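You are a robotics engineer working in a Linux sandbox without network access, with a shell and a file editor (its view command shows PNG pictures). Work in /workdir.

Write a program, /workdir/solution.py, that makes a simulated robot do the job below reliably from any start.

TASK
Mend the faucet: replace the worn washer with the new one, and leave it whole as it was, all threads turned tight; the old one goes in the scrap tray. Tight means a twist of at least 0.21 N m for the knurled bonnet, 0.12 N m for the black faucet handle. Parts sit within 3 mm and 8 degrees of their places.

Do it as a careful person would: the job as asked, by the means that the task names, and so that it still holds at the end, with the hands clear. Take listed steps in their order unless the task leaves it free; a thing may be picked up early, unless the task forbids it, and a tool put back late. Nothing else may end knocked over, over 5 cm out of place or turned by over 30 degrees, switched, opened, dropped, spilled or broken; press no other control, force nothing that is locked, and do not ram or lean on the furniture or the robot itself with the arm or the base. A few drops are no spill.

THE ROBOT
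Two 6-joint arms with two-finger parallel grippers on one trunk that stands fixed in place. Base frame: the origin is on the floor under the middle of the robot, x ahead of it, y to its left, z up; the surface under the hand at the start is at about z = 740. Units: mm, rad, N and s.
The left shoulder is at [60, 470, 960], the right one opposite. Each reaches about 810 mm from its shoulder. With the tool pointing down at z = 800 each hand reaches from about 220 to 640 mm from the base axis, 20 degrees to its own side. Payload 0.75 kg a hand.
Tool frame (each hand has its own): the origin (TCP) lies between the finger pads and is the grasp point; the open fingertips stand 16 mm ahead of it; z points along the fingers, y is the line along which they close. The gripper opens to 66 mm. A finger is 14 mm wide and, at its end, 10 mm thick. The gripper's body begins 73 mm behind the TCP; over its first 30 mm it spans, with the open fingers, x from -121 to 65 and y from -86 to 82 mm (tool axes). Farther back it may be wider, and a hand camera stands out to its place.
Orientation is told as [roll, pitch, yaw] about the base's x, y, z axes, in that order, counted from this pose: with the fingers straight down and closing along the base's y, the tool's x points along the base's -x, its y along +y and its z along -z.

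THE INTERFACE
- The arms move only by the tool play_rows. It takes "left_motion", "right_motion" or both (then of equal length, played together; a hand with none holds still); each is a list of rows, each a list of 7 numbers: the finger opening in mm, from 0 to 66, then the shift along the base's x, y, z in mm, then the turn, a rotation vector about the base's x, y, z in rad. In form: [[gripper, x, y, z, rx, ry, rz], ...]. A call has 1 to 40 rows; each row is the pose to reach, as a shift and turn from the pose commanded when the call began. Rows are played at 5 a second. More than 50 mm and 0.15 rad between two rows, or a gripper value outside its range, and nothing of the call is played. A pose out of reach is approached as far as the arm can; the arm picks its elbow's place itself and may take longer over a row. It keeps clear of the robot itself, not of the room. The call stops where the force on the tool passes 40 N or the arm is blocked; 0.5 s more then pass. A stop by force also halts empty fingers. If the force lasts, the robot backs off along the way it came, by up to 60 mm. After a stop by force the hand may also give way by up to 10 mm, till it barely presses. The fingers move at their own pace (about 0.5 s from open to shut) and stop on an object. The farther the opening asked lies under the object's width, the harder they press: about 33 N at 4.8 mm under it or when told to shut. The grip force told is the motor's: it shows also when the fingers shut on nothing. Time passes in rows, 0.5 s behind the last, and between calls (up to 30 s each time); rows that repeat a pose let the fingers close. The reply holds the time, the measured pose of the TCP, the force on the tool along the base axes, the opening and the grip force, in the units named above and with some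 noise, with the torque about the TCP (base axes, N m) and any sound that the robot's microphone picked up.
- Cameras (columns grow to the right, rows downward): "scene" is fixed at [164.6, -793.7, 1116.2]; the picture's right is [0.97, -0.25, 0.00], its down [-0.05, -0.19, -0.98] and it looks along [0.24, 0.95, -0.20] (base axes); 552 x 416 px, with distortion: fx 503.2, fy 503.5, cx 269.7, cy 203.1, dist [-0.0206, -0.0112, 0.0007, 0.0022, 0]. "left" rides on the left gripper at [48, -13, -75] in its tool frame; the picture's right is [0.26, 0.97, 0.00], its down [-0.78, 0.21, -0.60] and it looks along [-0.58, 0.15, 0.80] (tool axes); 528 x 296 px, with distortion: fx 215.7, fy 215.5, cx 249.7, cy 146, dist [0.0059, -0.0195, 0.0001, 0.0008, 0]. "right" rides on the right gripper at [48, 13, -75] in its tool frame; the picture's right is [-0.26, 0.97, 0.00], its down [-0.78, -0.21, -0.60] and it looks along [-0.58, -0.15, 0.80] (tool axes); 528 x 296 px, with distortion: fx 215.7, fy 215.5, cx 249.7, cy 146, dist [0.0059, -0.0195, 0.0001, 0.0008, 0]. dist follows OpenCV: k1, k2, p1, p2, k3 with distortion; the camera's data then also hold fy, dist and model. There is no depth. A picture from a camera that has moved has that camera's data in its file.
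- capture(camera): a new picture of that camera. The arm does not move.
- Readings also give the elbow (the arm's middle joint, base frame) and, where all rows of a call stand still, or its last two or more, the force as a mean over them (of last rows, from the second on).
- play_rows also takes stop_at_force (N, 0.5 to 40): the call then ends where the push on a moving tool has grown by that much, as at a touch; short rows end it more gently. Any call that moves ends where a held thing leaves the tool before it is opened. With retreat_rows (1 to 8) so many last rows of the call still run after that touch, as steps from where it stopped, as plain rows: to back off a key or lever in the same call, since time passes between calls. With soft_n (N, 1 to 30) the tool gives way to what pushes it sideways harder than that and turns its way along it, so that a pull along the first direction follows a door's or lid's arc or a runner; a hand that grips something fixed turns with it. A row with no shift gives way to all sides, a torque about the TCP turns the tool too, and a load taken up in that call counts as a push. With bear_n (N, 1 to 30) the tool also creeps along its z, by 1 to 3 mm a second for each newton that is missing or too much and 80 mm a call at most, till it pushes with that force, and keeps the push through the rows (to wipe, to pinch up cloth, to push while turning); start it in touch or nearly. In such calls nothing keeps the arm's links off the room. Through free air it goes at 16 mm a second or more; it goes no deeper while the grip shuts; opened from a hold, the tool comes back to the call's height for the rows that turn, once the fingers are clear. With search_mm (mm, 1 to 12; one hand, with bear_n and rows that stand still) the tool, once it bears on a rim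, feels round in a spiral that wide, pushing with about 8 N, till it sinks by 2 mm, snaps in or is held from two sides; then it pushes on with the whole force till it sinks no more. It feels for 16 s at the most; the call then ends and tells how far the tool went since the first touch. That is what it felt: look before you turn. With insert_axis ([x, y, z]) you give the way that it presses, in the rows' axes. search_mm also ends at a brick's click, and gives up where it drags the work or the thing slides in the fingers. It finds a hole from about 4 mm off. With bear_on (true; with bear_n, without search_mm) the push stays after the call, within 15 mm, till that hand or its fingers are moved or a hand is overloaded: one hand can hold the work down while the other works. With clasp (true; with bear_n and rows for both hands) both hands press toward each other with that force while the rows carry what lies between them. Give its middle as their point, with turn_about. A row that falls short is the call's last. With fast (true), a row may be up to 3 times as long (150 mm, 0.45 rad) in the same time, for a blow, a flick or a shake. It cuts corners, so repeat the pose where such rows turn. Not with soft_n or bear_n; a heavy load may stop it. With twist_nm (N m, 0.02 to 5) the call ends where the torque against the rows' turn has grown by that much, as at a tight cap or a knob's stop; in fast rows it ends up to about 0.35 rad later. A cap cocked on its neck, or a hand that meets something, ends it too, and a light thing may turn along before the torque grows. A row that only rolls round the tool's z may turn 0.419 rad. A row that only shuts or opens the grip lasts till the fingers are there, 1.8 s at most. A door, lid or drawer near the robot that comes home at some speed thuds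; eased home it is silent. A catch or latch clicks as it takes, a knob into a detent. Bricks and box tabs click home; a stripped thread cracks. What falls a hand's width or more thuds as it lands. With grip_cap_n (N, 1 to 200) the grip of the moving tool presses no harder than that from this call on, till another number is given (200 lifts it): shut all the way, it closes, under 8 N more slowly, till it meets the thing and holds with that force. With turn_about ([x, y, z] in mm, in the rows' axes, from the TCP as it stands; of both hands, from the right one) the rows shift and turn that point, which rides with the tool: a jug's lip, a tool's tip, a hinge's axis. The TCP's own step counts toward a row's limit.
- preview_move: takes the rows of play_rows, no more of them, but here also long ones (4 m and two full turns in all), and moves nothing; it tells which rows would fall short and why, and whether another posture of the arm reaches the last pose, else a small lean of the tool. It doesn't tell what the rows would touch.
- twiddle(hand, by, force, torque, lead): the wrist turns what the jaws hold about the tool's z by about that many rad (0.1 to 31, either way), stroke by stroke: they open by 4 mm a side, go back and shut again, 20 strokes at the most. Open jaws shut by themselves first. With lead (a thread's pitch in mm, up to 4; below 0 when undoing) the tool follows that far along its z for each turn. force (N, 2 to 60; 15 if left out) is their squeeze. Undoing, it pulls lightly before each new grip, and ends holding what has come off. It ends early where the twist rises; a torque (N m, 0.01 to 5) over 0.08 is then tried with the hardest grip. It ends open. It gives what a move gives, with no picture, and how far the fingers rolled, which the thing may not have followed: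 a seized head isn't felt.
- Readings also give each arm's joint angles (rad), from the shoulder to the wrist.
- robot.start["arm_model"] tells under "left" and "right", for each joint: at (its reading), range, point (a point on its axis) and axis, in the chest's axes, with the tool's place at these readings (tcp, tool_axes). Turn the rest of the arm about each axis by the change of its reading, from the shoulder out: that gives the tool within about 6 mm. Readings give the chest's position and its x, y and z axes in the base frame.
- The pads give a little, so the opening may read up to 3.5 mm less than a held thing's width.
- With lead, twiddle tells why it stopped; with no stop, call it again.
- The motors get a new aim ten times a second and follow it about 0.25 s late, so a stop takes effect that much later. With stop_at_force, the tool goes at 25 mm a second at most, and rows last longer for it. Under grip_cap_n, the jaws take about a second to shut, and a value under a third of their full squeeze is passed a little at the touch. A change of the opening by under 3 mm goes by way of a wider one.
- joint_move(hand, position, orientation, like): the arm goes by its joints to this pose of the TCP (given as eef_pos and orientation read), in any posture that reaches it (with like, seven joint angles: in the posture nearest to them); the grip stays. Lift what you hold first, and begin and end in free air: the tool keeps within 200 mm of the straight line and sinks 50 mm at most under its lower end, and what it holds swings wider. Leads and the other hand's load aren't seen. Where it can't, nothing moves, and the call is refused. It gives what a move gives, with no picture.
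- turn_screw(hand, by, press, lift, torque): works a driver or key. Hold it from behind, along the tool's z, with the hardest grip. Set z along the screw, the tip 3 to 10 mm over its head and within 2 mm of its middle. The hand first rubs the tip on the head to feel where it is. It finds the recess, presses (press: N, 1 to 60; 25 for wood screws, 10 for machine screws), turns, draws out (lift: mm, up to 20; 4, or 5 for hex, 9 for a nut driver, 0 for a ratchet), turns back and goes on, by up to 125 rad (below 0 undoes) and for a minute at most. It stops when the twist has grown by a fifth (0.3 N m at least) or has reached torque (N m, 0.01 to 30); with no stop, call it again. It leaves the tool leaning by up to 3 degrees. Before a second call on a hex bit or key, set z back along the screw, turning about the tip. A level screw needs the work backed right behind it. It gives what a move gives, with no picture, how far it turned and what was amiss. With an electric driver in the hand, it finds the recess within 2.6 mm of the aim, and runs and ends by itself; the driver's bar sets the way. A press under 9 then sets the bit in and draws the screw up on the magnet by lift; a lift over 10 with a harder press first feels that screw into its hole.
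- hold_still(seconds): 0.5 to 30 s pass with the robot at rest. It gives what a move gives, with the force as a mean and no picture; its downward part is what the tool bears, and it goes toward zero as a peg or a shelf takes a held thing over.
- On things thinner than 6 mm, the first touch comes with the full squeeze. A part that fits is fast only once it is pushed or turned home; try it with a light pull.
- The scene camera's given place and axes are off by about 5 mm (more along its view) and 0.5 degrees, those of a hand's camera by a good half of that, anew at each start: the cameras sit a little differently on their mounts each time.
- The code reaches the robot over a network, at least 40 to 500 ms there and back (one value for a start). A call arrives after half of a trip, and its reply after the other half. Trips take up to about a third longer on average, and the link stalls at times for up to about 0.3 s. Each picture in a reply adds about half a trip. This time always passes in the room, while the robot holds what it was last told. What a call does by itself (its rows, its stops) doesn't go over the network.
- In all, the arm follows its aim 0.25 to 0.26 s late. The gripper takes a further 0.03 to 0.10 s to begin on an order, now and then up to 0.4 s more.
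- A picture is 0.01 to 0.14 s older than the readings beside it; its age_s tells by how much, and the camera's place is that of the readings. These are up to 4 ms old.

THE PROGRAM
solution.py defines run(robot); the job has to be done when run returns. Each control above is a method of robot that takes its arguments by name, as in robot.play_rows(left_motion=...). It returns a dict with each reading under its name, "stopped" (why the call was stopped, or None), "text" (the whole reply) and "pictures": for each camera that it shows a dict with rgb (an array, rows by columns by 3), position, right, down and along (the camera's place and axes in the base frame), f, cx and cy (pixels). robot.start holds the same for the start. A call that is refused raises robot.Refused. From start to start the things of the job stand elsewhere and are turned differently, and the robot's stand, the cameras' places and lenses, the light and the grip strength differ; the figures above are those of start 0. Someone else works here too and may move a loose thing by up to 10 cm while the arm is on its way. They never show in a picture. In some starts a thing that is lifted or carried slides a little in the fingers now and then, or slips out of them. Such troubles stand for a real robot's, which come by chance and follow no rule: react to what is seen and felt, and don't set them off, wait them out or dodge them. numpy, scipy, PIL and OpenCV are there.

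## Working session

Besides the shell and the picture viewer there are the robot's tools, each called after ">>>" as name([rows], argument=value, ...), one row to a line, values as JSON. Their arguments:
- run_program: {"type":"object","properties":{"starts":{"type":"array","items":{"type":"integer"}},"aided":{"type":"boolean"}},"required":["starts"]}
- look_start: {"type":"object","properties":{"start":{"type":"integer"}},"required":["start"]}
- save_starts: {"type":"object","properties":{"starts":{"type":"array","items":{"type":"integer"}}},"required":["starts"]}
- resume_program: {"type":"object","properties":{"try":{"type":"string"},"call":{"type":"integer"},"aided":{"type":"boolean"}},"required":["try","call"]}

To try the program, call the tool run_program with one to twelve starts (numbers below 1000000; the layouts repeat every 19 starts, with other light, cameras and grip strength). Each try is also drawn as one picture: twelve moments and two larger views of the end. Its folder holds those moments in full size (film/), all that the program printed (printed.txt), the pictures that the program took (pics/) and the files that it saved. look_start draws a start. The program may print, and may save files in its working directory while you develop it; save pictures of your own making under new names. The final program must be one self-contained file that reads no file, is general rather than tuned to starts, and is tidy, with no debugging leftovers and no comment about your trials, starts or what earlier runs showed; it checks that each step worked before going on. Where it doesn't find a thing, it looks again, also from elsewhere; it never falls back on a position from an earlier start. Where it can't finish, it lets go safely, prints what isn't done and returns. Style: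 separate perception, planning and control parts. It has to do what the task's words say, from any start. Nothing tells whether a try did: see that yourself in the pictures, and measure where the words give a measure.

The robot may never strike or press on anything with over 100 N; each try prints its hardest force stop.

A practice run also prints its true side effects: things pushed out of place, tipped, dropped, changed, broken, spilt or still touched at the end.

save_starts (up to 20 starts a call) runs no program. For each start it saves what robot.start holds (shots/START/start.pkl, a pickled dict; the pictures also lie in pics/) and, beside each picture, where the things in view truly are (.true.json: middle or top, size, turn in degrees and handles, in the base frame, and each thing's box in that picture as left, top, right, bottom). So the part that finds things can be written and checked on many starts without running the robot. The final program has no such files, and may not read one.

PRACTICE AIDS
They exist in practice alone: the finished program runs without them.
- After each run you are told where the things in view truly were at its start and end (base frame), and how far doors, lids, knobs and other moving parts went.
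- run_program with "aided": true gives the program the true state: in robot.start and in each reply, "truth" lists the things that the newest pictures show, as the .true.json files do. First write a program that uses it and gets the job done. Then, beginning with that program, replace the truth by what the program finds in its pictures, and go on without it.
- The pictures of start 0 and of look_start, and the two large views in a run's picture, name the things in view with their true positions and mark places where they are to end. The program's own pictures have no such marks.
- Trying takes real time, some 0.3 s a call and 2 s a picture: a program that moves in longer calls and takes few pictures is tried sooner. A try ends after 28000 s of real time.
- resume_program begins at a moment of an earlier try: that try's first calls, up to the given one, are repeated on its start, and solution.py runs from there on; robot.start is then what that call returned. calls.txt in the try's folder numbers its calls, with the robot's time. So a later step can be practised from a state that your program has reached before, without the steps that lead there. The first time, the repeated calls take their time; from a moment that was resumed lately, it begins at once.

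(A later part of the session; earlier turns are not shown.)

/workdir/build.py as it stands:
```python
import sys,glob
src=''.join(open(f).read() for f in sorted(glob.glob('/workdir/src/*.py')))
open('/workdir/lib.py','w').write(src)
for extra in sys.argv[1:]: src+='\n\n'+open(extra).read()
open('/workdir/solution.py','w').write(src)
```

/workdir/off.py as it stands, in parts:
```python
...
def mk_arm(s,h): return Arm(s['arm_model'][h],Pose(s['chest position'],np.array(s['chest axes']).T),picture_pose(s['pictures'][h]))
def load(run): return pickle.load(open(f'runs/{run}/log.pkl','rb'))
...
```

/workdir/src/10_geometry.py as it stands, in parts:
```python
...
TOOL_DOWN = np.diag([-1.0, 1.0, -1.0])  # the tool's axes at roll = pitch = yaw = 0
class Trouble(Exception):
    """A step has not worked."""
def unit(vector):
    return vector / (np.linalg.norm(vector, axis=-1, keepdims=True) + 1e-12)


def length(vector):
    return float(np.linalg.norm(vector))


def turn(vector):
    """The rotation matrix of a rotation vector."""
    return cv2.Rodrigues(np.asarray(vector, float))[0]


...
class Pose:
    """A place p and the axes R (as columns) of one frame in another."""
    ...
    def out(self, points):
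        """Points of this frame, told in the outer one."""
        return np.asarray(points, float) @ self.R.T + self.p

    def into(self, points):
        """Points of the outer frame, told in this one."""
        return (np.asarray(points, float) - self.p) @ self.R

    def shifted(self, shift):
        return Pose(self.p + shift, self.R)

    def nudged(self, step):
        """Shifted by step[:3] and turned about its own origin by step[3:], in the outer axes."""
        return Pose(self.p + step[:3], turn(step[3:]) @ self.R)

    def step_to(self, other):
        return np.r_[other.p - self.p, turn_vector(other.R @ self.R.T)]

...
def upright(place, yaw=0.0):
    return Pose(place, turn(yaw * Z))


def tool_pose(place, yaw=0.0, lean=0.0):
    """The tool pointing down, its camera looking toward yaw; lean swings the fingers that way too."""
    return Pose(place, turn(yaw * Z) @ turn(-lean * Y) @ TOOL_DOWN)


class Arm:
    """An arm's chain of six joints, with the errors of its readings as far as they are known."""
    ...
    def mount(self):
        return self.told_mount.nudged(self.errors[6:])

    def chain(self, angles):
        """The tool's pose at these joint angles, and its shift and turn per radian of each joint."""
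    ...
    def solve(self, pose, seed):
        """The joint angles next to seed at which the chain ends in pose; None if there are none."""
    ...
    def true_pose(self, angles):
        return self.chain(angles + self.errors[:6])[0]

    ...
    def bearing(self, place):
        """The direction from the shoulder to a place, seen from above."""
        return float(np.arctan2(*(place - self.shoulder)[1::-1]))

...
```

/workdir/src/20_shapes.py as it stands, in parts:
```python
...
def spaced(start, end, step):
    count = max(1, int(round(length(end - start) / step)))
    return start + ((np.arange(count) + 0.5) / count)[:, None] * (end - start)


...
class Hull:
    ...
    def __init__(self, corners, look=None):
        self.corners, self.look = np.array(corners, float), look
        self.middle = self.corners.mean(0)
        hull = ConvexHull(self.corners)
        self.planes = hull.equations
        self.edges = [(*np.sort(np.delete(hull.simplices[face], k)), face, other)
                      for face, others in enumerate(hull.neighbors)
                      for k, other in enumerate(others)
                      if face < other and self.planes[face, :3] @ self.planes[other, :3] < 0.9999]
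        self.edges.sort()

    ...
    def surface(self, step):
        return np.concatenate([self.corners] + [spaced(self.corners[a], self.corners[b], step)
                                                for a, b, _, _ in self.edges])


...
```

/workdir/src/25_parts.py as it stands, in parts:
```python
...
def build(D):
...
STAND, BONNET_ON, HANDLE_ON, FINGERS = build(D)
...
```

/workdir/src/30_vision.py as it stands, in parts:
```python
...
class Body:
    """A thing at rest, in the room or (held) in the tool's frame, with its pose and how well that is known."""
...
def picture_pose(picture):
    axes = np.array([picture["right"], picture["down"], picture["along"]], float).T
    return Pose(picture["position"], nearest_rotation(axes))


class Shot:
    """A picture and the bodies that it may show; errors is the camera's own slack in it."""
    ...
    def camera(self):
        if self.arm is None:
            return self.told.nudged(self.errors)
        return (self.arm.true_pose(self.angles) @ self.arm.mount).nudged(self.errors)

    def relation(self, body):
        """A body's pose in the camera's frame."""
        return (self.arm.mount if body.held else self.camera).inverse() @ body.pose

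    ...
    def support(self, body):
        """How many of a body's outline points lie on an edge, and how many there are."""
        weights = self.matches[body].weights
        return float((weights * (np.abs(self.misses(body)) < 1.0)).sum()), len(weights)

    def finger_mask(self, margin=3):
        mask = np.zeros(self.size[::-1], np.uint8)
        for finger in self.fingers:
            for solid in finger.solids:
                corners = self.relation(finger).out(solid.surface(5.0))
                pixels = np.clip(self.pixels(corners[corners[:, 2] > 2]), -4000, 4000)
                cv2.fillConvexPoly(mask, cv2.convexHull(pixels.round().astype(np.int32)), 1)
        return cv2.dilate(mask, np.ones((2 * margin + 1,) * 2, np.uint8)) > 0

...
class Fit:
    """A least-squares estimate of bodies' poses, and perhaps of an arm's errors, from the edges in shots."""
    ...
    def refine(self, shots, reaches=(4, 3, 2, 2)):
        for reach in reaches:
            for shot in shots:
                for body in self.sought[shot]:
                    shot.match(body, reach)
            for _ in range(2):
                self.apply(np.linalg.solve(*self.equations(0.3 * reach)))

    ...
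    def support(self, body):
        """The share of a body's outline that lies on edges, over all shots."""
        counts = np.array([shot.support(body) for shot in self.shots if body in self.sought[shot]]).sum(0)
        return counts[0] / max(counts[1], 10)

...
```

```bash
cd /workdir; OMP_NUM_THREADS=1 python -c "
from off import *
s=pickle.load(open('shots/0/start.pkl','rb'))
for h in ('left','right'):
    a=mk_arm(s,h); print(h,a.limits.T,a.home,a.axes.T,a.points.T,sep='\n')
print(s['pictures']['right'].keys()); print({k:v for k,v in s['pictures']['right'].items() if k!='rgb'})
for t in json.load(open('shots/0/pics/000_scene.true.json'))['things']: print(t)
"; cat common.py | head -60; ls runs runs/004_start10; cat runs/004_start10/calls.txt | head -8
```

```text
left
[[-3.05 -1.82  0.03 -3.05 -1.83 -3.05]
 [ 3.05  1.22  3.11  3.05  2.2   3.05]]
[1.05 0.29 1.03 0.   1.83 1.05]
[[ 0.    0.87  0.87 -0.48  0.87  0.01]
 [ 0.    0.49  0.49  0.84  0.49 -0.01]
 [-1.    0.    0.   -0.24 -0.    1.  ]]
[[  60.    60.   131.2  227.   274.9  274. ]
 [ 470.   470.   344.7  176.    91.7   93.1]
 [ 911.9  960.  1229.8 1278.5 1302.8 1198.1]]
right
[[-3.05 -1.82  0.03 -3.05 -1.83 -3.05]
 [ 3.05  1.22  3.11  3.05  2.2   3.05]]
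[1.06 0.32 0.99 0.   1.84 1.05]
[[ 0.   -0.87 -0.87  0.47 -0.87 -0.01]
 [ 0.    0.49  0.49  0.84  0.49 -0.01]
 [ 1.    0.    0.    0.25  0.   -1.  ]]
[[  60.    60.   134.   228.9  276.4  275.4]
 [-470.  -470.  -338.6 -170.   -85.8  -87.3]
 [ 912.   960.  1226.1 1276.9 1302.3 1197.5]]
dict_keys(['position', 'right', 'down', 'along', 'f', 'cx', 'cy', 'fy', 'dist', 'model', 'age_s', 'rgb'])
{'position': array([ 227.1,  -74.6, 1177.6]), 'right': array([ 0.25,  0.97, -0.02]), 'down': array([ 0.78, -0.2 ,  0.59]), 'along': array([ 0.57, -0.16, -0.81]), 'f': 215.7, 'cx': 249.7, 'cy': 146.0, 'fy': 215.5, 'dist': array([ 0.01, -0.02,  0.  ,  0.  ,  0.  ]), 'model': 'radial', 'age_s': 0.03}
{'name': 'new washer', 'centre': [317.0, 173.0, 756.0], 'size': [20.0, 19.0, 8.0], 'yaw': -67.0, 'tilt': 0, 'foot_top_z': [752.0, 760.0], 'box': [223, 279, 233, 286]}
{'name': 'knurled bonnet', 'centre': [400.0, -10.0, 854.0], 'size': [30.0, 30.0, 20.0], 'yaw': -90.0, 'tilt': 0, 'foot_top_z': [844.0, 864.0], 'box': [284, 252, 301, 268]}
{'name': 'black faucet handle', 'centre': [400.0, -10.0, 917.0], 'size': [28.0, 28.0, 74.0], 'yaw': -90.0, 'tilt': 0, 'foot_top_z': [880.0, 954.0], 'box': [285, 201, 301, 247]}
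{'name': 'scrap', 'top': [375.0, -119.0, 744.0], 'size': [104.0, 79.0], 'yaw': -60.0}
{'name': 'washer block', 'centre': [317.0, 173.0, 749.0], 'size': [60.0, 60.0, 18.0], 'yaw': -67.0, 'tilt': 0, 'foot_top_z': [740.0, 758.0], 'box': [208, 277, 248, 298]}
{'name': 'scrap tray', 'centre': [375.0, -119.0, 751.0], 'size': [110.0, 85.0, 22.0], 'yaw': -60.0, 'tilt': 0, 'foot_top_z': [740.0, 762.0], 'box': [254, 323, 341, 376]}
import numpy as np, json, pickle, cv2
from scipy.spatial.transform import Rotation as Rot
def proj(cam,P):
    P=np.atleast_2d(np.asarray(P,float))
    R=np.array([cam['right'],cam['down'],cam['along']],float)
    q=(P-np.array(cam['position']))@R.T
    x=q[:,0]/q[:,2]; y=q[:,1]/q[:,2]
    k1,k2,p1,p2,k3=cam['dist']; r2=x*x+y*y
    s=1+k1*r2+k2*r2*r2
    xd=x*s+2*p1*x*y+p2*(r2+2*x*x); yd=y*s+p1*(r2+2*y*y)+2*p2*x*y
    return np.stack([cam['f']*xd+cam['cx'],cam['fy']*yd+cam['cy']],1)
R0=np.diag([-1.,1.,-1.])
def tool_R(o): return Rot.from_euler('xyz',o).as_matrix()@R0
def load_views(run,hand=None):
    log=pickle.load(open(f'runs/{run}/log.pkl','rb'))
    V=[];last=None
    for i,(name,kw,d) in enumerate(log):
        if 'left_eef_pos' in d: last=d
        for c,p in d['pictures'].items():
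            if hand and c!=hand: continue
            v=dict(p); v['cam']=c; v['i']=i; v['rd']=last; v['truth']=d.get('truth'); V.append(v)
    return V,log
def undist(cam,uv):
    K=np.array([[cam['f'],0,cam['cx']],[0,cam['fy'],cam['cy']],[0,0,1]])
    return cv2.undistortPoints(np.asarray(uv,float).reshape(-1,1,2),K,np.array(cam['dist'],float)).reshape(-1,2)
def camR(v):
    M=np.array([v['right'],v['down'],v['along']],float).T
    U,_,Vt=np.linalg.svd(M); return U@Vt
runs:
002_start2
003_start10
003_start2
004_start10

runs/004_start10:
calls.txt
film
film.png
log.pkl
pics
printed.txt
solution.py
1 2.9 s play_rows
2 5.0 s play_rows
3 7.1 s play_rows
4 8.8 s hold_still
5 10.5 s hold_still
6 12.3 s hold_still
7 14.0 s hold_still
8 15.1 s play_rows
```

```bash
cd /workdir; python - <<'EOF'
import re
p='src/20_shapes.py'; s=open(p).read()
s=s.replace("""        self.planes = hull.equations
""","""        self.planes, self.triangles = hull.equations, self.corners[hull.simplices]
""")
s=s.replace("""        return np.concatenate([self.corners] + [spaced(self.corners[a], self.corners[b], step)
                                                for a, b, _, _ in self.edges])
""","""        return np.concatenate([self.corners] + [spaced(start, start + (c - b) * length(start - a) / length(b - a), step)
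                                                for a, b, c in self.triangles for start in spaced(a, b, step)])
""")
open(p,'w').write(s)
p='src/30_vision.py'; s=open(p).read()
s=s.replace("corners = self.relation(finger).out(solid.surface(5.0))","corners = self.relation(finger).out(solid.surface(10.0))")
open(p,'w').write(s)
EOF
cat > src/50_control.py <<'EOF'
# =====================================================================================
# Control
# =====================================================================================

WIDE_OPEN = 66.0
ROW_MM, ROW_RAD, MOST_ROWS = 48.0, 0.14, 40  # the limits of play_rows


class DeadBands:
    """Where each joint sticks: it rests within band of its command plus centre. Both are learnt as it moves."""

    def __init__(self):
        self.centre = np.zeros(6)
        self.band = np.array([0.003, 0.016, 0.014, 0.006, 0.006, 0.003])
        self.doubt = np.array([np.diag([band + 0.003, 0.4 * band]) ** 2 for band in self.band])

    def command(self, angles, ways=0):
        """The command that drags the joints to angles in these directions; with none, it leaves them at ease there."""
        return angles - self.centre + ways * self.band

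    def forget(self):
        self.doubt[:, 0, 0] += (0.5 * self.band + 0.002) ** 2

    def learn(self, before, goal, after, ways, travel):
        for k in np.flatnonzero(ways):
            doubt = self.doubt[k] + np.diag([0.0002 + 0.015 * travel, 0.0001 + 0.004 * travel]) ** 2
            miss, weights = after[k] - goal[k], np.array([1.0, -ways[k]])
            if travel < 0.1 and (after[k] - before[k]) * ways[k] < 0.0002 < -miss * ways[k]:
                miss -= ways[k] * 0.0008  # it has not moved at all, so the band's edge lies farther on
                doubt += np.eye(2) * 0.0005 ** 2
            gain = doubt @ weights / (weights @ doubt @ weights + 0.0003 ** 2)
            self.centre[k] += gain[0] * miss
            self.band[k] = np.clip(self.band[k] + gain[1] * miss, 0.0005, 0.05)
            self.doubt[k] = doubt - np.outer(gain, weights @ doubt)


class Hand:
    """One arm with its gripper and camera. Poses given to it and by it are true ones, not readings."""

    def __init__(self, robot, side):
        self.robot, self.side = robot, side
        start = robot.start
        chest = Pose(start["chest position"], np.array(start["chest axes"]).T)
        self.arm = Arm(start["arm_model"][side], chest, picture_pose(start["pictures"][side]))
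        self.bands = DeadBands()
        self.read(start)
        self.aim, self.grip = self.read_pose, WIDE_OPEN

    def read(self, reply):
        roll, pitch, yaw = reply[f"{self.side}_orientation"]
        self.read_pose = Pose(reply[f"{self.side}_eef_pos"], turn(yaw * Z) @ turn(pitch * Y) @ turn(roll * X) @ TOOL_DOWN)
        told = np.array(reply[f"{self.side}_joint angles"])[Arm.JOINTS]
        solved = self.arm.solve(self.read_pose, told)
        self.angles = told if solved is None else solved
        self.opening = reply[f"{self.side}_gripper_width"]
        self.squeeze = reply[f"{self.side}_finger_force"]
        self.reply = reply

    @property
    def pose(self):
        return self.arm.true_pose(self.angles)

    def look(self, bodies):
        picture = self.robot.capture(camera=self.side)["pictures"][self.side]
        return Shot(picture, bodies, self.arm, self.angles, self.opening)

    def play(self, commands, **options):
        """Send the joints through these commands, a row for each or more; False if that was stopped."""
        aims, last = [], self.aim
        for command in commands:
            step = last.step_to(self.arm.chain(command)[0])
            count = int(max(length(step[:3]) / ROW_MM, length(step[3:]) / ROW_RAD)) + 1
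            aims += [last.nudged(step * (k + 1) / count) for k in range(count)]
            last = aims[-1]
        while aims:
            count = next((k for k, aim in enumerate(aims) if length(self.aim.step_to(aim)[3:]) > 2.5), MOST_ROWS)
            batch, aims = aims[:min(count, MOST_ROWS)], aims[min(count, MOST_ROWS):]
            rows = [[self.grip, *self.aim.step_to(aim).tolist()] for aim in batch]
            self.read(self.robot.play_rows(**{f"{self.side}_motion": rows}, **options))
            self.aim = batch[-1]
            if self.reply["stopped"]:
                self.aim = self.read_pose
                self.bands.forget()
                return False
        return True

    def follow(self, path, free=True, **options):
        """Drag the joints along a path of angles, then leave them at ease. Only free moves teach the bands."""
        before, reached, ways, commands = self.angles, self.angles, np.zeros(6), []
        for angles in path:
            moving = np.abs(angles - reached) > 0.00025
            ways, reached = np.where(moving, np.sign(angles - reached), ways), np.where(moving, angles, reached)
            commands.append(self.bands.command(angles, ways))
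        if not self.play(commands + [commands[-1]] * 2 + [self.bands.command(path[-1])], **options):
            return False
        if free:
            self.bands.learn(before, path[-1], self.angles, ways, np.abs(path[-1] - before).max())
        return True

    def angles_for(self, pose):
        angles = self.arm.angles_for(pose, self.angles)
        if angles is None:
            raise Trouble(f"the {self.side} hand does not reach {pose.p.round()}")
        return angles

    def glide(self, pose, pace=12.0, **options):
        """Go to a pose on a straight line, by pace mm a row."""
        start, step = self.pose, self.pose.step_to(pose)
        count = int(max(length(step[:3]), 200 * length(step[3:])) / pace) + 1
        return self.follow([self.angles_for(start.nudged(step * (k + 1) / count)) for k in range(count)], **options)

    def miss(self, pose):
        """How far the tool is from a pose; a degree counts as about a millimetre."""
        step = self.pose.step_to(pose)
        return length(step * [1, 1, 1, 60, 60, 60])

    def settle(self, pose, tolerance=0.5, tries=8):
        """Go to a nearby pose in free air, and correct until the tool is within tolerance of it."""
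        for _ in range(tries):
            if self.miss(pose) < tolerance:
                break
            if not self.glide(pose):
                raise Trouble(f"the {self.side} hand has run into something")
        return self.miss(pose)

    def set_grip(self, opening):
        self.grip = float(np.clip(opening, 0, WIDE_OPEN))
        rows = [[self.grip, 0, 0, 0, 0, 0, 0]] * 2
        self.read(self.robot.play_rows(**{f"{self.side}_motion": rows}))

    def twiddle(self, **arguments):
        self.read(self.robot.twiddle(hand=self.side, **arguments))
        self.bands.forget()
        return self.reply


EOF
cat > src/60_planning.py <<'EOF'
# =====================================================================================
# Planning
# =====================================================================================


def gripper_boxes(opening):
    """Boxes round the gripper in the tool's frame, as pairs of a low and a high corner."""
    half = opening / 2
    finger = np.array([[(-7, half, -20), (8, half + 10, 16)], [(-13, half, -50), (30, half + 20, -20)],
                       [(-15, half, -73), (38, half + 50, -50)]])
    body = [[(-121, -86, -103), (65, 86, -73)], [(-125, -90, -160), (90, 90, -103)], [(-60, -60, -260), (60, 60, -160)]]
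    return np.concatenate([finger, np.sort(finger * [1, -1, 1], axis=1), body])


class Room:
    """What stands in the hands' way: the table, the faucet, the loose things, and the leaflet behind the faucet."""

    def __init__(self, faucet):
        self.faucet, self.things = faucet, {}
        self.surfaces = {}

    @property
    def table(self):
        return self.faucet.pose.p[2]

    def bodies(self, without=()):
        return [self.faucet] + [body for name, body in self.things.items() if name not in without]

    def surface(self, body):
        for solid in body.solids:
            if solid not in self.surfaces:
                self.surfaces[solid] = solid.surface(6.0)
        return body.pose.out(np.concatenate([self.surfaces[solid] for solid in body.solids]))

    def gauge(self, opening, load=None, without=(), table=True):
        """A function that tells how near the gripper, with its load, comes to anything at a pose."""
        points = np.concatenate([self.surface(body) for body in self.bodies(without)])
        boxes = gripper_boxes(opening)
        if load is not None:
            boxes = np.concatenate([boxes, [[self.surface(load).min(0), self.surface(load).max(0)]]])
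        corners = np.array([(x, y, z) for pair in boxes for x in pair[:, 0] for y in pair[:, 1] for z in pair[:, 2]])
        middles, halves = boxes.mean(1)[:, None], np.diff(boxes, axis=1) / 2

        def clearance(pose):
            beyond = np.maximum(np.abs(pose.into(points) - middles) - halves, 0)
            ahead, aside, up = self.faucet.pose.into(pose.out(corners)).T
            leaflet = np.maximum(LEAFLET_NEAREST + 0.33 * up - 0.12 * np.abs(aside) - ahead, up - LEAFLET_HEIGHT)
            return min(np.sqrt((beyond ** 2).sum(-1).min()), leaflet.min(), up.min() if table else np.inf)

        return clearance


def swing(start, goal, pace=0.05):
    """The joint angles, row by row, of a move that turns all joints evenly."""
    count = int(np.abs((goal - start) * [1, 1, 1, 0.6, 0.6, 0.45]).max() / pace) + 1
    return [start + (goal - start) * (k + 1) / count for k in range(count)]


def route(arm, start, goal, clearance, margin):
    """A path of joint angles from start to goal that keeps margin from everything, as far as its ends do."""
    ends = [arm.true_pose(start), arm.true_pose(goal)]
    gaps = [min(margin, clearance(end)) - 1 for end in ends]

    def clear(a, b):
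        return all(clearance(pose) >= min(gap + 0.2 * length(pose.p - end.p) for gap, end in zip(gaps, ends)) or
                   clearance(pose) >= margin for pose in map(arm.true_pose, swing(a, b, 0.015)))

    def stopovers(end, seed):
        inward = unit((arm.shoulder - end.p) * [1, 1, 0])
        shifts = [up * Z + back * way for up in (0, 40, 90, 160, 240) for back in (0, 60, 130)
                  for way in (inward, unit(end.R[:, 0] * [1, 1, 0]))]
        found = (arm.angles_for(end.shifted(shift), seed) for shift in np.unique(np.round(shifts), axis=0))
        return [angles for angles in found if angles is not None and clear(seed, angles)]

    if clear(start, goal):
        return swing(start, goal)
    ways = [(start, first, second, goal) for second in stopovers(ends[1], goal) for first in stopovers(ends[0], start)]
    for way in sorted(ways, key=lambda way: np.abs(np.diff(way, axis=0)[:, :3]).sum()):
        if clear(way[1], way[2]):
            return swing(way[0], way[1]) + swing(way[1], way[2]) + swing(way[2], way[3])
    raise Trouble("there is no free way for the hand")


def viewpoint(arm, target, distance, yaw, lean=0.0, roll=0.0, raised=0.15):
    """The tool's pose at which its camera has target at this distance, raised so far above the picture's middle."""
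    axes = tool_pose((0, 0, 0), yaw, lean).R @ turn(roll * X)
    sight = arm.mount.out(distance * unit(np.array([0, -raised, 1])))
    return Pose(target - axes @ sight, axes)


EOF
python - <<'EOF'
p='/workdir/src/60_planning.py'; s=open(p).read()
s=s.replace("""    ways = [(start, first, second, goal) for second in stopovers(ends[1], goal) for first in stopovers(ends[0], start)]
""","""    firsts, seconds = stopovers(ends[0], start), stopovers(ends[1], goal)
    ways = [(start, first, second, goal) for first in firsts for second in seconds]
""")
open(p,'w').write(s)
EOF
cat >> src/25_parts.py <<'EOF'
LEAFLET_NEAREST, LEAFLET_HEIGHT = 135.0, 280.0


EOF
python build.py; grep -n -i "card\|leaflet" -r shots/0/pics/*.json | head -c 600; python - <<'EOF'
import json,glob
for s in range(19):
    T={}
    for f in glob.glob(f'/workdir/shots/{s}/pics/*.true.json'):
        for t in json.load(open(f))['things']: T[t['name']]=t
    F=T['black faucet handle']['centre']
    r=lambda n:([round(T[n]['centre'][0]-F[0]),round(T[n]['centre'][1]-F[1])],T[n]['yaw']) if n in T else None
    print(s,F[:2],'washer',r('new washer'),'tray',r('scrap tray'),[ (k,r(k)) for k in T if k not in('new washer','scrap tray','scrap','washer block','knurled bonnet','black faucet handle')])
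EOF
```

```text
0 [400.0, -10.0] washer ([-83, 183], -67.0) tray ([-25, -109], -60.0) []
1 [400.0, 40.0] washer ([-42, 181], -102.0) tray ([-65, 51], -91.0) []
2 [400.0, -60.0] washer ([-8, 189], -70.0) tray ([21, -167], -86.0) [('blue relief valve', ([-30, 390], 90.0)), ('yellow pressure knob', ([-140, 405], 90.0)), ('valve rest', ([-30, 390], -90.0))]
3 [500.0, -160.0] washer ([28, 181], -98.0) tray None [('yellow pressure knob', ([-140, 405], 90.0)), ('blue relief valve', ([-30, 390], 90.0)), ('teal tap handle', ([-140, 490], 90.0)), ('valve rest', ([-30, 390], -90.0))]
4 [450.0, -110.0] washer ([-32, 168], -68.0) tray ([-59, 13], -150.0) [('yellow pressure knob', ([-140, 405], 90.0)), ('blue relief valve', ([-30, 390], 90.0)), ('valve rest', ([-30, 390], -90.0))]
5 [400.0, -110.0] washer ([-70, 32], -109.0) tray ([33, -193], -61.0) [('mini keg', ([0, 660], -90.0)), ('black beer tap', ([74, 480], -90.0)), ('keg lid', ([-30, 480], 90.0)), ('teal tap handle', ([-140, 490], 90.0)), ('leaflet', ([324, 660], -90.0)), ('grey gas regulator', ([85, 395], -90.0)), ('blue relief valve', ([-30, 390], 90.0)), ('valve rest', ([-30, 390], -90.0)), ('leaflet riser', ([325, 660], -90.0))]
6 [500.0, -110.0] washer ([-45, 187], -70.0) tray ([-106, 7], 90.0) [('yellow pressure knob', ([-140, 405], 90.0)), ('blue relief valve', ([-30, 390], 90.0)), ('teal tap handle', ([-140, 490], 90.0))]
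7 [400.0, -60.0] washer ([-20, 140], -124.0) tray ([42, -192], -103.0) [('blue relief valve', ([-30, 390], 90.0)), ('yellow pressure knob', ([-140, 405], 90.0)), ('valve rest', ([-30, 390], -90.0))]
8 [500.0, -110.0] washer ([-93, 56], 122.0) tray ([-83, -134], -60.0) []
9 [450.0, -60.0] washer ([53, 129], -77.0) tray ([61, -176], -64.0) [('yellow pressure knob', ([-140, 405], 90.0)), ('blue relief valve', ([-30, 390], 90.0))]
10 [450.0, -60.0] washer ([-70, 149], -71.0) tray ([27, -193], -123.0) [('yellow pressure knob', ([-140, 405], 90.0)), ('blue relief valve', ([-30, 390], 90.0)), ('valve rest', ([-30, 390], -90.0))]
11 [450.0, -110.0] washer ([-154, 97], -89.0) tray ([-9, -161], -61.0) [('mini keg', ([0, 660], -90.0)), ('teal tap handle', ([-140, 490], 90.0)), ('keg lid', ([-30, 480], 90.0)), ('black beer tap', ([74, 480], -90.0)), ('blue relief valve', ([-30, 390], 90.0)), ('yellow pressure knob', ([-140, 405], 90.0)), ('valve rest', ([-30, 390], -90.0)), ('grey gas regulator', ([85, 395], -90.0)), ('leaflet', ([324, 660], -90.0))]
12 [400.0, -10.0] washer ([75, 121], -69.0) tray ([-50, 8], -175.0) [('blue relief valve', ([-30, 390], 90.0)), ('valve rest', ([-30, 390], -90.0)), ('yellow pressure knob', ([-140, 405], 90.0)), ('grey gas regulator', ([85, 395], -90.0))]
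13 [450.0, -60.0] washer ([-10, 192], -84.0) tray ([-101, 53], -157.0) [('yellow pressure knob', ([-140, 405], 90.0)), ('blue relief valve', ([-30, 390], 90.0)), ('valve rest', ([-30, 390], -90.0))]
14 [400.0, -160.0] washer ([-32, 116], -95.0) tray ([82, -196], -112.0) [('mini keg', ([0, 660], -90.0)), ('leaflet', ([324, 660], -90.0)), ('black beer tap', ([74, 480], -90.0)), ('keg lid', ([-30, 480], 90.0)), ('teal tap handle', ([-140, 490], 90.0)), ('grey gas regulator', ([85, 395], -90.0)), ('blue relief valve', ([-30, 390], 90.0)), ('valve rest', ([-30, 390], -90.0)), ('leaflet riser', ([325, 660], -90.0)), ('yellow pressure knob', ([-140, 405], 90.0))]
15 [500.0, -110.0] washer ([-91, 55], -60.0) tray None [('yellow pressure knob', ([-140, 405], 90.0))]
16 [400.0, -10.0] washer ([-44, 182], -96.0) tray ([-54, -27], 17.0) []
17 [400.0, -60.0] washer ([-47, 93], -51.0) tray ([7, -70], -168.0) [('blue relief valve', ([-30, 390], 90.0)), ('yellow pressure knob', ([-140, 405], 90.0)), ('valve rest', ([-30, 390], -90.0))]
18 [500.0, -110.0] washer ([-87, 155], -53.0) tray ([-44, -88], 134.0) [('yellow pressure knob', ([-140, 405], 90.0))]
```

```bash
cd /workdir; cat > dev.py <<'EOF'
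import pickle, time, os, sys, traceback
np.set_printoptions(linewidth=200,suppress=True,precision=2)
class Log:
    def __init__(s,robot,base=0):
        s.r=robot; s.log=[]; s.start=robot.start; s.Refused=robot.Refused; s.n=base; s.truth={}; s.add('start',{},robot.start)
    def add(s,name,kw,rep):
        d={k:v for k,v in rep.items() if k!='pictures'}
        d['pictures']={c:dict(p) for c,p in rep.get('pictures',{}).items()}
        tr=rep.get('truth') or []
        for t in (tr['things'] if isinstance(tr,dict) else tr): s.truth[t['name']]=t
        d['n']=s.n
        s.log.append((name,kw,d))
    def __getattr__(s,name):
        def f(**kw):
            s.n+=1
            rep=getattr(s.r,name)(**kw); s.add(name,kw,rep)
            if name not in('play_rows','capture') or rep.get('stopped'): print('--',s.n,name,{k:v for k,v in kw.items() if 'motion' not in k},'stopped=',rep.get('stopped'),'|',said(rep))
            elif said(rep) and name=='play_rows': print('--',s.n,said(rep))
            return rep
        return f
    def save(s): pickle.dump(s.log,open('log.pkl','wb'))
def said(rep):
    return ' / '.join(l for l in rep.get('text','').split('\n') if l.strip() and not l.startswith(('left_','right_','chest','time_s')))[:600]
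class Pk(pickle.Pickler):
    def persistent_id(s,o):
        if isinstance(o,Log): return 'robot'
        if isinstance(o,type) and globals().get(o.__name__) is o and o.__module__==Pose.__module__: return 'cls:'+o.__name__
class Un(pickle.Unpickler):
    robot=None
    def persistent_load(s,p): return s.robot if p=='robot' else globals()[p[4:]]
def dumps(o,name):
    import copyreg
    class P(Pk):
        def reducer_override(s,o):
            if not isinstance(o,(type,Log)) and type(o).__module__==Pose.__module__ and hasattr(o,'__dict__') and type(o).__name__ in globals():
                return copyreg._reconstructor,(type(o),object,None),o.__dict__
            return NotImplemented
    P(open(name,'wb')).dump(o)
def loads(name,robot=None):
    u=Un(open(name,'rb')); u.robot=robot; return u.load()
def state(h,label=''):
    P=h.pose; r=h.reply; s=h.side
    print(label,'#',h.robot.n,'p',P.p,'tilt',np.degrees(P.R[:2,2]),'yaw %.0f'%np.degrees(Pose(R=P.R@TOOL_DOWN).yaw),'w',h.opening,h.squeeze,'F',r[s+'_wrist_force'],r[s+'_torque'],'c',h.bands.centre*1e3,'b',h.bands.band*1e3)
EOF
cat > x1.py <<'EOF'
class J: pass
def travel(h,room,pose,margin,**kw):
    goal=h.arm.angles_for(pose)
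    if goal is None: raise Trouble('reach')
    ok=h.follow(route(h.arm,h.angles,goal,room.gauge(h.grip,**kw),margin))
    if not ok: raise Trouble('hit')
def setup(r):
    j=J(); j.hands={s:Hand(r,s) for s in('left','right')}
    F=r.truth['black faucet handle']['centre']
    j.faucet=Body(STAND+BONNET_ON+HANDLE_ON,upright((F[0]+4,F[1]-5,740)),(15,15,2,0,0,.1)); j.room=Room(j.faucet)
    side=min(j.hands,key=lambda s:length(j.hands[s].arm.shoulder[:2]-F[:2])); j.h=h=j.hands[side]
    o=j.hands['left' if side=='right' else 'right']
    travel(o,j.room,tool_pose((250,330*np.sign(o.arm.shoulder[1]),1050),0),30)
    j.fit=Fit([h.arm,j.faucet])
    b=h.arm.bearing(j.faucet.pose.p)
    for dy,lean,roll,dist in [(0,-.1,0,280),(-.9,0,0,230),(-.9,.5,.2,200),(0,.6,-.3,200),(0,0,.35,210),(.9,0,0,220),(.9,.5,-.2,200),(.3,.1,-.35,200)]:
        g=j.room.gauge(66)
        for d in range(dist,400,15):
            P=viewpoint(h.arm,j.faucet.pose.out((20,0,100)),d,b+dy,lean,roll)
            if g(P)>30 and h.arm.angles_for(P) is not None: break
        else: print('skip',dy,lean,roll); continue
        travel(h,j.room,P,30); print('miss',h.pose.step_to(P)*[1,1,1,57,57,57]); state(h,'view %d'%d)
        s=h.look([j.faucet]); j.fit.add(s,[j.faucet]+s.fingers)
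        print(np.round(s.support(j.faucet)),j.faucet.pose.p,np.degrees(h.arm.errors[:6]),h.arm.errors[6:9])
    j.fit.refine(j.fit.shots,(2,2))
    return j
def settle(h,P,tol=.5):
    for k in range(8):
        e=h.pose.step_to(P)*[1,1,1,57,57,57]; print('   e',e,'dq',(h.angles_for(P)-h.angles)*1e3)
        if h.miss(P)<tol: break
        h.glide(P)
def run(robot):
    r=Log(robot); j=None
    try:
        j=setup(r); h=j.h; b=h.arm.bearing(j.faucet.pose.p)
        yaw=b
        ax=j.faucet.pose.p
        for back in (45,20):
            P=tool_pose(ax+(0,0,182)-back*turn(yaw*Z)[:,0],yaw)
            if back==45: travel(h,j.room,P,8)
            settle(h,P); state(h)
            s=h.look([j.faucet]); j.fit.add(s,[j.faucet]+s.fingers); ax=j.faucet.pose.p
            print(np.round(s.support(j.faucet)),j.faucet.pose.p,np.degrees(h.arm.errors[:6]),h.arm.errors[6:9],s.errors)
        P=tool_pose(ax+(0,0,182),yaw); settle(h,P); state(h); h.look([])
        dumps(j,'ck%d.pkl'%r.n)
        h.set_grip(0); state(h,'gripped'); h.look([]); print(r.truth['black faucet handle'])
        for k in range(4):
            print(h.twiddle(by=-6.3,lead=-1.0,force=25)['text'] if k==0 else said(h.twiddle(by=-6.3,lead=-1.0,force=25))); state(h,'tw'); h.look([]); print(r.truth['black faucet handle'])
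            if h.opening<30 and h.squeeze>3: break
    except Exception: traceback.print_exc(file=sys.stdout)
    r.save(); dumps(j,'ck%d.pkl'%r.n)
EOF
python build.py dev.py x1.py; python -c "import solution"
```

```text
(no output)
```

>>> run_program(starts=[2], aided=true)

```text
start 2: the program ran to its end; ended at 195 s after 41 calls; force stops 0; side effects: bf handle is still touched; picture: runs/005_start2/film.png
truly, at the start (base frame, mm): new washer middle [392.0, 129.0, 756.0], turned -70.0 degrees; knurled bonnet middle [400.0, -60.0, 854.0], turned -90.0 degrees; black faucet handle middle [400.0, -60.0, 917.0], turned -90.0 degrees; scrap top [421.0, -227.0, 744.0], turned -86.0 degrees; washer block middle [392.0, 129.0, 749.0], turned -70.0 degrees; scrap tray middle [421.0, -227.0, 751.0], turned -86.0 degrees; blue relief valve middle [370.0, 330.0, 754.0], turned 90.0 degrees; yellow pressure knob middle [260.0, 345.0, 747.0], turned 90.0 degrees; valve rest middle [370.0, 330.0, 745.0], turned -90.0 degrees
truly, at the end (base frame, mm): new washer middle [392.0, 129.0, 756.0], turned -70.0 degrees; knurled bonnet middle [400.0, -60.0, 854.0], turned -90.0 degrees; black faucet handle middle [400.0, -60.0, 918.0], turned 64.0 degrees; scrap top [421.0, -227.0, 744.0], turned -86.0 degrees; scrap tray middle [421.0, -227.0, 751.0], turned -86.0 degrees; leaflet middle [634.0, -43.0, 873.0], turned -77.0 degrees; washer block middle [392.0, 129.0, 749.0], turned -70.0 degrees; teal tap handle middle [260.0, 430.0, 767.0], turned 90.0 degrees; yellow pressure knob middle [260.0, 345.0, 747.0], turned 90.0 degrees; blue relief valve middle [370.0, 330.0, 754.0], turned 90.0 degrees; valve rest middle [370.0, 330.0, 745.0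], turned -90.0 degrees; keg lid middle [370.0, 420.0, 749.0], turned 90.0 degrees; mini keg middle [400.0, 600.0, 843.0], turned -90.0 degrees
p [394.97 -64.67 926.4 ] tilt [-0.05  0.01] yaw 51 w 66.2 0.2 F [5.8, 7.4, 1.6] [-0.16, 0.24, 0.01] c [-7.14  5.34 12.67 15.57  1.74 -9.87] b [ 2.16 15.46  4.29  1.95  5.54  3.75]
-- 36 right joints allow a turn about the tool's z of: [2.967, -2.967]
gripped # 36 p [395.86 -65.07 926.49] tilt [0.06 0.06] yaw 51 w 26.2 33.0 F [0.1, 1.9, -0.8] [-0.03, -0.29, 0.03] c [-7.14  5.34 12.67 15.57  1.74 -9.87] b [ 2.16 15.46  4.29  1.95  5.54  3.75]
{'name': 'black faucet handle', 'centre': [400.0, -60.0, 917.0], 'size': [28.0, 28.0, 74.0], 'yaw': -90.0, 'tilt': 0, 'foot_top_z': [880.0, 954.0]}
-- 38 twiddle {'hand': 'right', 'by': -6.3, 'lead': -1.0, 'force': 25} stopped= None | fingers rolled: -2.217 / strokes: 5
time_s: 157.5
left_eef_pos: [248.5, 331.7, 1054.4]
left_orientation: [-0.012, 0.002, 0.002]
left_wrist_force: [0.2, 0.6, -0.9]
left_mean force: [-0.03, 0.13, 0.09]
left_torque: [0.01, -0.02, 0.04]
left_gripper_width: 66.0
left_finger_force: 0.1
left_joint angles: [0.623, -0.417, 0.0, 2.002, 0.012, 1.552, 0.623]
left_elbow: [3.0, 509.7, 1257.9]
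right_eef_pos: [399.8, -52.0, 914.2]
right_orientation: [-0.014, 0.032, -2.342]
right_wrist_force: [1.3, 1.4, -0.2]
right_mean force: [1.0, 1.08, -0.37]
right_torque: [0.16, -0.27, -0.05]
right_gripper_width: 65.8
right_finger_force: 0.0
right_joint angles: [0.883, 0.681, 0.0, 1.031, 0.012, 1.396, -3.06]
right_elbow: [209.0, -289.8, 1158.7]
chest position: [-0.1, 0.2, 960.2]
chest axes: [[1.0, 0.0, 0.0], [0.0, 1.0, 0.0], [0.0, 0.0, 1.0]]
fingers rolled: -2.217
strokes: 5
tw # 38 p [399.31 -61.86 915.18] tilt [ 0.26 -0.51] yaw -133 w 65.8 0.0 F [1.3, 1.4, -0.2] [0.16, -0.27, -0.05] c [-7.14  5.34 12.67 15.57  1.74 -9.87] b [ 2.16 15.46  4.29  1.95  5.54  3.75]
{'name': 'black faucet handle', 'centre': [400.0, -60.0, 918.0], 'size': [28.0, 28.0, 74.0], 'yaw': 36.0, 'tilt': 0, 'foot_top_z': [881.0, 955.0]}
-- 40 twiddle {'hand': 'right', 'by': -6.3, 'lead': -1.0, 'force': 25} stopped= the arm has no room for the strokes | fingers rolled: -0.471 / strokes: 3 / stopped: the arm has no room for the strokes
fingers rolled: -0.471 / strokes: 3 / stopped: the arm has no room for the strokes
tw # 40 p [399.03 -63.17 915.82] tilt [ 0.59 -0.84] yaw -144 w 26.4 22.2 F [5.4, 6.0, 2.5] [0.08, -0.17, -0.06] c [-7.14  5.34 12.67 15.57  1.74 -9.87] b [ 2.16 15.46  4.29  1.95  5.54  3.75]
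{'name': 'black faucet handle', 'centre': [400.0, -60.0, 918.0], 'size': [28.0, 28.0, 74.0], 'yaw': 63.0, 'tilt': 0, 'foot_top_z': [881.0, 955.0]}
```

```bash
cd /workdir; cut -c1-260 runs/005_start2/printed.txt | head -75; cat runs/005_start2/calls.txt | tail -8
```

```text
-- 1 left joints allow a turn about the tool's z of: [3.665, -2.443]
-- 2 right joints allow a turn about the tool's z of: [2.967, -2.967]
miss [-1.77 -0.45  4.35 -0.18 -1.26  0.26]
view 280 # 2 p [ 370.   -98.  1014.9] tilt [-4.99 -4.16] yaw 50 w 66.2 0.1 F [8.4, 11.3, 3.1] [0.3, -0.1, 0.01] c [ -9.14  14.92 -11.09  17.46   7.12  -3.14] b [ 2.37 14.55 12.98  4.74  6.52  2.78]
[188. 258.] [394.45 -64.9  740.04] [-0.18  0.31  0.36 -1.02  1.7  -0.23] [ 0.28 -1.3  -3.34]
-- 4 right joints allow a turn about the tool's z of: [1.92, -4.014]
miss [ 2.55  2.67  3.21  0.69  0.65 -0.4 ]
view 245 # 4 p [348.91 -48.74 974.58] tilt [ 0.66 -0.69] yaw -2 w 66.2 0.0 F [-4.7, -6.9, -5.5] [0.13, -0.22, -0.03] c [-2.88  5.37 13.74  4.17 -8.28 -2.53] b [ 1.14 11.05  4.7   1.8   5.39  2.66]
[203. 269.] [395.82 -64.6  740.09] [-0.18  0.18  0.5  -1.29  1.57 -0.77] [-0.77 -2.59 -3.06]
-- 6 right joints allow a turn about the tool's z of: [1.571, -4.363]
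miss [ 1.96 -0.13 -3.29 -0.12  0.2  -0.19]
view 200 # 6 p [331.21 -30.41 904.88] tilt [ 26.74 -12.08] yaw -2 w 66.2 0.1 F [-0.6, -2.3, -0.9] [0.18, -0.01, 0.06] c [ 1.37 -0.23 18.48  1.93 -6.99 -1.19] b [ 0.82 14.21  4.35  1.63  5.49  2.56]
[272. 369.] [392.32 -68.18 742.3 ] [-0.19 -0.86  1.84 -1.27  1.47 -0.95] [-0.78 -2.81 -2.63]
-- 8 right joints allow a turn about the tool's z of: [4.014, -1.92]
miss [-1.85 -0.95 -4.49 -0.67 -0.6  -0.35]
view 200 # 8 p [ 368.01 -148.96  902.66] tilt [ 6.42 35.09] yaw 49 w 66.2 0.1 F [1.8, 2.9, -0.9] [-0.1, -0.28, -0.12] c [-7.18  0.3   4.51  5.32 18.49 -2.58] b [ 0.5  14.26  5.35  1.25  7.32  2.41]
[315. 413.] [394.96 -64.   745.37] [-0.22 -0.1  -0.16 -1.19  2.33 -1.62] [-0.9  -2.55 -2.22]
-- 10 right joints allow a turn about the tool's z of: [2.618, -3.316]
miss [ 3.3  -3.38  2.41 -0.63 -0.53 -0.96]
view 240 # 10 p [323.57 -68.13 963.35] tilt [ 14.68 -11.87] yaw 51 w 66.2 0.0 F [-0.7, 0.9, 0.0] [-0.05, 0.02, 0.0] c [-2.95 -0.77  9.62 16.32  3.79 -9.32] b [ 0.81 14.66  7.58  0.5   6.26  5.13]
[231. 293.] [394.92 -64.17 745.17] [-0.22 -0.11 -0.12 -1.22  2.3  -1.57] [-0.93 -2.6  -2.09]
-- 12 right joints allow a turn about the tool's z of: [4.014, -2.094]
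miss [-1.97  1.86  3.13  1.03 -0.94  0.2 ]
view 220 # 12 p [ 412.56 -121.63  959.02] tilt [-0.95 -1.04] yaw 101 w 66.2 0.1 F [3.6, 5.5, 0.8] [-0.2, 0.12, 0.04] c [ -7.59  18.84  -8.59  15.19  29.76 -10.39] b [ 0.5  13.24 13.77  0.58  8.14  4.78]
[304. 368.] [394.47 -64.76 745.28] [-0.21 -0.25  0.09 -1.13  2.25 -1.47] [-0.88 -2.59 -1.91]
skip 0.9 0.5 -0.2
-- 14 right joints allow a turn about the tool's z of: [3.491, -2.443]
miss [ 0.5   0.48 -0.89  0.14  0.25  0.57]
view 215 # 14 p [ 412.31 -132.53  951.2 ] tilt [-15.59  12.69] yaw 66 w 66.2 0.0 F [-7.1, -5.7, -2.9] [-0.01, 0.02, -0.02] c [-6.53 11.88 -0.67 12.12 26.17 -4.8 ] b [ 0.58 13.77 13.17  0.81 11.45  0.5 ]
[300. 368.] [394.6  -64.9  745.21] [-0.21 -0.26  0.13 -1.15  2.25 -1.43] [-0.91 -2.82 -1.76]
-- 16 right joints allow a turn about the tool's z of: [2.967, -2.967]
   e [-0.01 -1.05  0.35 -1.2   0.59 -0.45] dq [  0.89  12.54 -22.06  -5.69  32.3   10.28]
-- 17 right joints allow a turn about the tool's z of: [2.967, -2.967]
   e [-2.86 -1.59 -7.95 -0.54  0.75  0.08] dq [ 0.75  7.02 15.59  4.25 -6.84 -1.56]
-- 18 right joints allow a turn about the tool's z of: [2.967, -2.967]
   e [-0.06 -1.42 -1.82 -0.25 -0.04  0.05] dq [-0.41 -0.3   6.72 -3.41 -3.43 -0.57]
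-- 19 right joints allow a turn about the tool's z of: [2.967, -2.967]
   e [ 0.45 -0.43  0.67 -0.13 -0.07  0.05] dq [-0.28 -0.08 -2.17 -2.49  3.21 -0.53]
-- 20 right joints allow a turn about the tool's z of: [2.967, -2.967]
   e [ 0.06  0.07  0.35 -0.04 -0.15  0.11] dq [ 1.03 -0.71 -0.05 -2.54 -0.3  -0.29]
 # 20 p [366.12 -99.57 926.48] tilt [-0.15  0.04] yaw 50 w 66.2 0.1 F [1.4, 2.9, -0.3] [-0.2, 0.24, 0.0] c [ -7.63   1.29   9.52  16.62   4.06 -12.07] b [ 1.68 11.98  5.94  3.26  2.33  1.95]
[296. 411.] [395.23 -64.78 744.66] [-0.2  -0.18  0.1  -1.18  2.2  -1.39] [-1.22 -3.18 -1.44] [-0.38  0.29 -0.08  0.    0.    0.  ]
   e [16.27 19.26  0.48 -0.02 -0.14  0.12] dq [   0.36   90.37 -153.9    -2.19   62.29   -1.3 ]
-- 22 right joints allow a turn about the tool's z of: [2.967, -2.967]
   e [ 0.63  1.73 -0.24  0.31 -0.11 -0.13] dq [ 0.47  2.65 -3.75  1.97 -4.34  2.43]
-- 23 right joints allow a turn about the tool's z of: [2.967, -2.967]
   e [-0.58 -0.77  1.91 -0.02  0.03 -0.03] dq [-0.14 -4.59  1.43  0.13  3.81  0.39]
-- 24 right joints allow a turn about the tool's z of: [2.967, -2.967]
   e [-0.67 -0.87  1.82 -0.1  -0.04  0.36] dq [ 0.57 -4.9   2.27 -1.68  3.47 -5.49]
-- 25 right joints allow a turn about the tool's z of: [2.967, -2.967]
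   e [-0.58 -0.77  1.91 -0.02  0.04  0.2 ] dq [-0.2  -4.53  1.32  0.29  3.94 -3.69]
-- 26 right joints allow a turn about the tool's z of: [2.967, -2.967]
   e [ 0.63  0.53  0.51 -0.02  0.04  0.2 ] dq [-0.4   3.26 -7.32  0.29  4.8  -3.88]
-- 27 right joints allow a turn about the tool's z of: [2.967, -2.967]
   e [ 0.33 -0.07 -1.08 -0.1  -0.06 -0.14] dq [ 0.19  1.86  0.48 -1.98 -1.69  3.07]
-- 28 right joints allow a turn about the tool's z of: [2.967, -2.967]
   e [ 1.22  1.03  0.18  0.19 -0.17 -0.25] dq [-0.53  2.5  -4.9  -0.09 -2.03  3.93]
-- 29 right joints allow a turn about the tool's z of: [2.967, -2.967]
 # 29 p [382.37 -80.03 927.26] tilt [-0.03 -0.07] yaw 50 w 66.2 0.0 F [-6.2, -8.5, -4.2] [0.29, -0.08, -0.02] c [-7.32  2.75 13.8  15.12  3.89 -9.44] b [ 2.13 16.9   4.5   3.21  8.33  4.15]
[264. 380.] [395.26 -64.85 744.54] [-0.19 -0.17  0.1  -1.18  2.19 -1.36] [-1.28 -3.26 -1.37] [ 0.01  0.21 -0.1  -0.    0.    0.  ]
   e [12.89 15.18 -0.62  0.07 -0.03  0.29] dq [  -0.63   79.93 -137.1     0.34   55.81   -5.79]
-- 31 right joints allow a turn about the tool's z of: [2.967, -2.967]
   e [ 0.39 -0.08  2.4   0.17 -0.28 -0.05] dq [ 0.03 -5.26  1.22 -1.84 -1.42  1.07]
-- 32 right joints allow a turn about the tool's z of: [2.967, -2.967]
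   e [-1.12 -0.58  0.27 -0.15  0.31  0.07] dq [-0.03 -0.41 -0.19  2.57  6.09 -1.57]
-- 33 right joints allow a turn about the tool's z of: [2.967, -2.967]
   e [ 0.08 -0.27 -2.62 -0.22  0.23  0.07] dq [-0.68  5.46 -0.83  0.59  0.92 -1.96]
-- 34 right joints allow a turn about the tool's z of: [2.967, -2.967]
   e [ 0.28 -0.18  0.13 -0.01 -0.05 -0.22] dq [-0.34 -0.35  0.16 -0.79 -0.35  3.57]
 # 34 p [394.97 -64.67 926.4 ] tilt [-0.05  0.01] yaw 51 w 66.2 0.2 F [5.8, 7.4, 1.6] [-0.16, 0.24, 0.01] c [-7.14  5.34 12.67 15.57  1.74 -9.87] b [ 2.16 15.46  4.29  1.95  5.54  3.75]
-- 36 right joints allow a turn about the tool's z of: [2.967, -2.967]
gripped # 36 p [395.86 -65.07 926.49] tilt [0.06 0.06] yaw 51 w 26.2 33.0 F [0.1, 1.9, -0.8] [-0.03, -0.29, 0.03] c [-7.14  5.34 12.67 15.57  1.74 -9.87] b [ 2.16 15.46  4.29  1.95  5.54  3.75]
{'name': 'black faucet handle', 'centre': [400.0, -60.0, 917.0], 'size': [28.0, 28.0, 74.0], 'yaw': -90.0, 'tilt': 0, 'foot_top_z': [880.0, 954.0]}
-- 38 twiddle {'hand': 'right', 'by': -6.3, 'lead': -1.0, 'force': 25} stopped= None | fingers rolled: -2.217 / strokes: 5
time_s: 157.5
34 83.8 s play_rows
35 84.0 s capture
36 85.5 s play_rows
37 85.7 s capture
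38 157.5 s twiddle
39 157.7 s capture
40 194.8 s twiddle
41 195.0 s capture
```

```bash
cd /workdir
cat > x2.py <<'EOF'
def rpy(P):
    M=P.R@TOOL_DOWN
    return [float(np.arctan2(M[2,1],M[2,2])),float(-np.arcsin(M[2,0])),float(np.arctan2(M[1,0],M[0,0]))]
def run(robot):
    r=Log(robot); out=[]
    try:
        h=Hand(r,'right')
        rng=np.random.default_rng(1)
        for n,P in enumerate([tool_pose((330,-200,930),.8),tool_pose((250,-100,930),-.5),tool_pose((280,-300,800),.3)]):
            if n==0:
                rep=r.joint_move(hand='right',position=P.p.tolist(),orientation=rpy(P)); h.read(rep); h.aim=P
                print(P.p,rpy(P),h.read_pose.p,rpy(h.read_pose))
            u0=h.arm.angles_for(P)
            h.play(swing(h.angles,u0)+[u0]*2); out.append((n,'go',u0,h.angles))
            A=np.array([9,28,28,14,14,9])*1e-3
            if n==0:
                ts=np.r_[np.linspace(0,1,9)[1:],np.linspace(1,-1,21)[1:],np.linspace(-1,1,21)[1:]]
                for t in ts:
                    u=u0+A*t; h.play([u]*2); out.append((n,'ramp',u,h.angles))
            for k in range(24):
                a=rng.choice([-1,1],6)*rng.uniform(.3,1,6); u=u0+A*a
                h.play([u]*3); out.append((n,'rand',u,h.angles))
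                if k%3==0:
                    h.play([u0]); out.append((n,'relax',u0,h.angles))
    except Exception: traceback.print_exc(file=sys.stdout)
    r.save(); pickle.dump(out,open('out.pkl','wb'))
EOF
sed -i "s/not l.startswith(('left_','right_','chest','time_s'))/not l.startswith(('left_','right_','chest','time_s','left joints','right joints'))/" dev.py
python build.py dev.py x2.py
```

```text
(no output)
```

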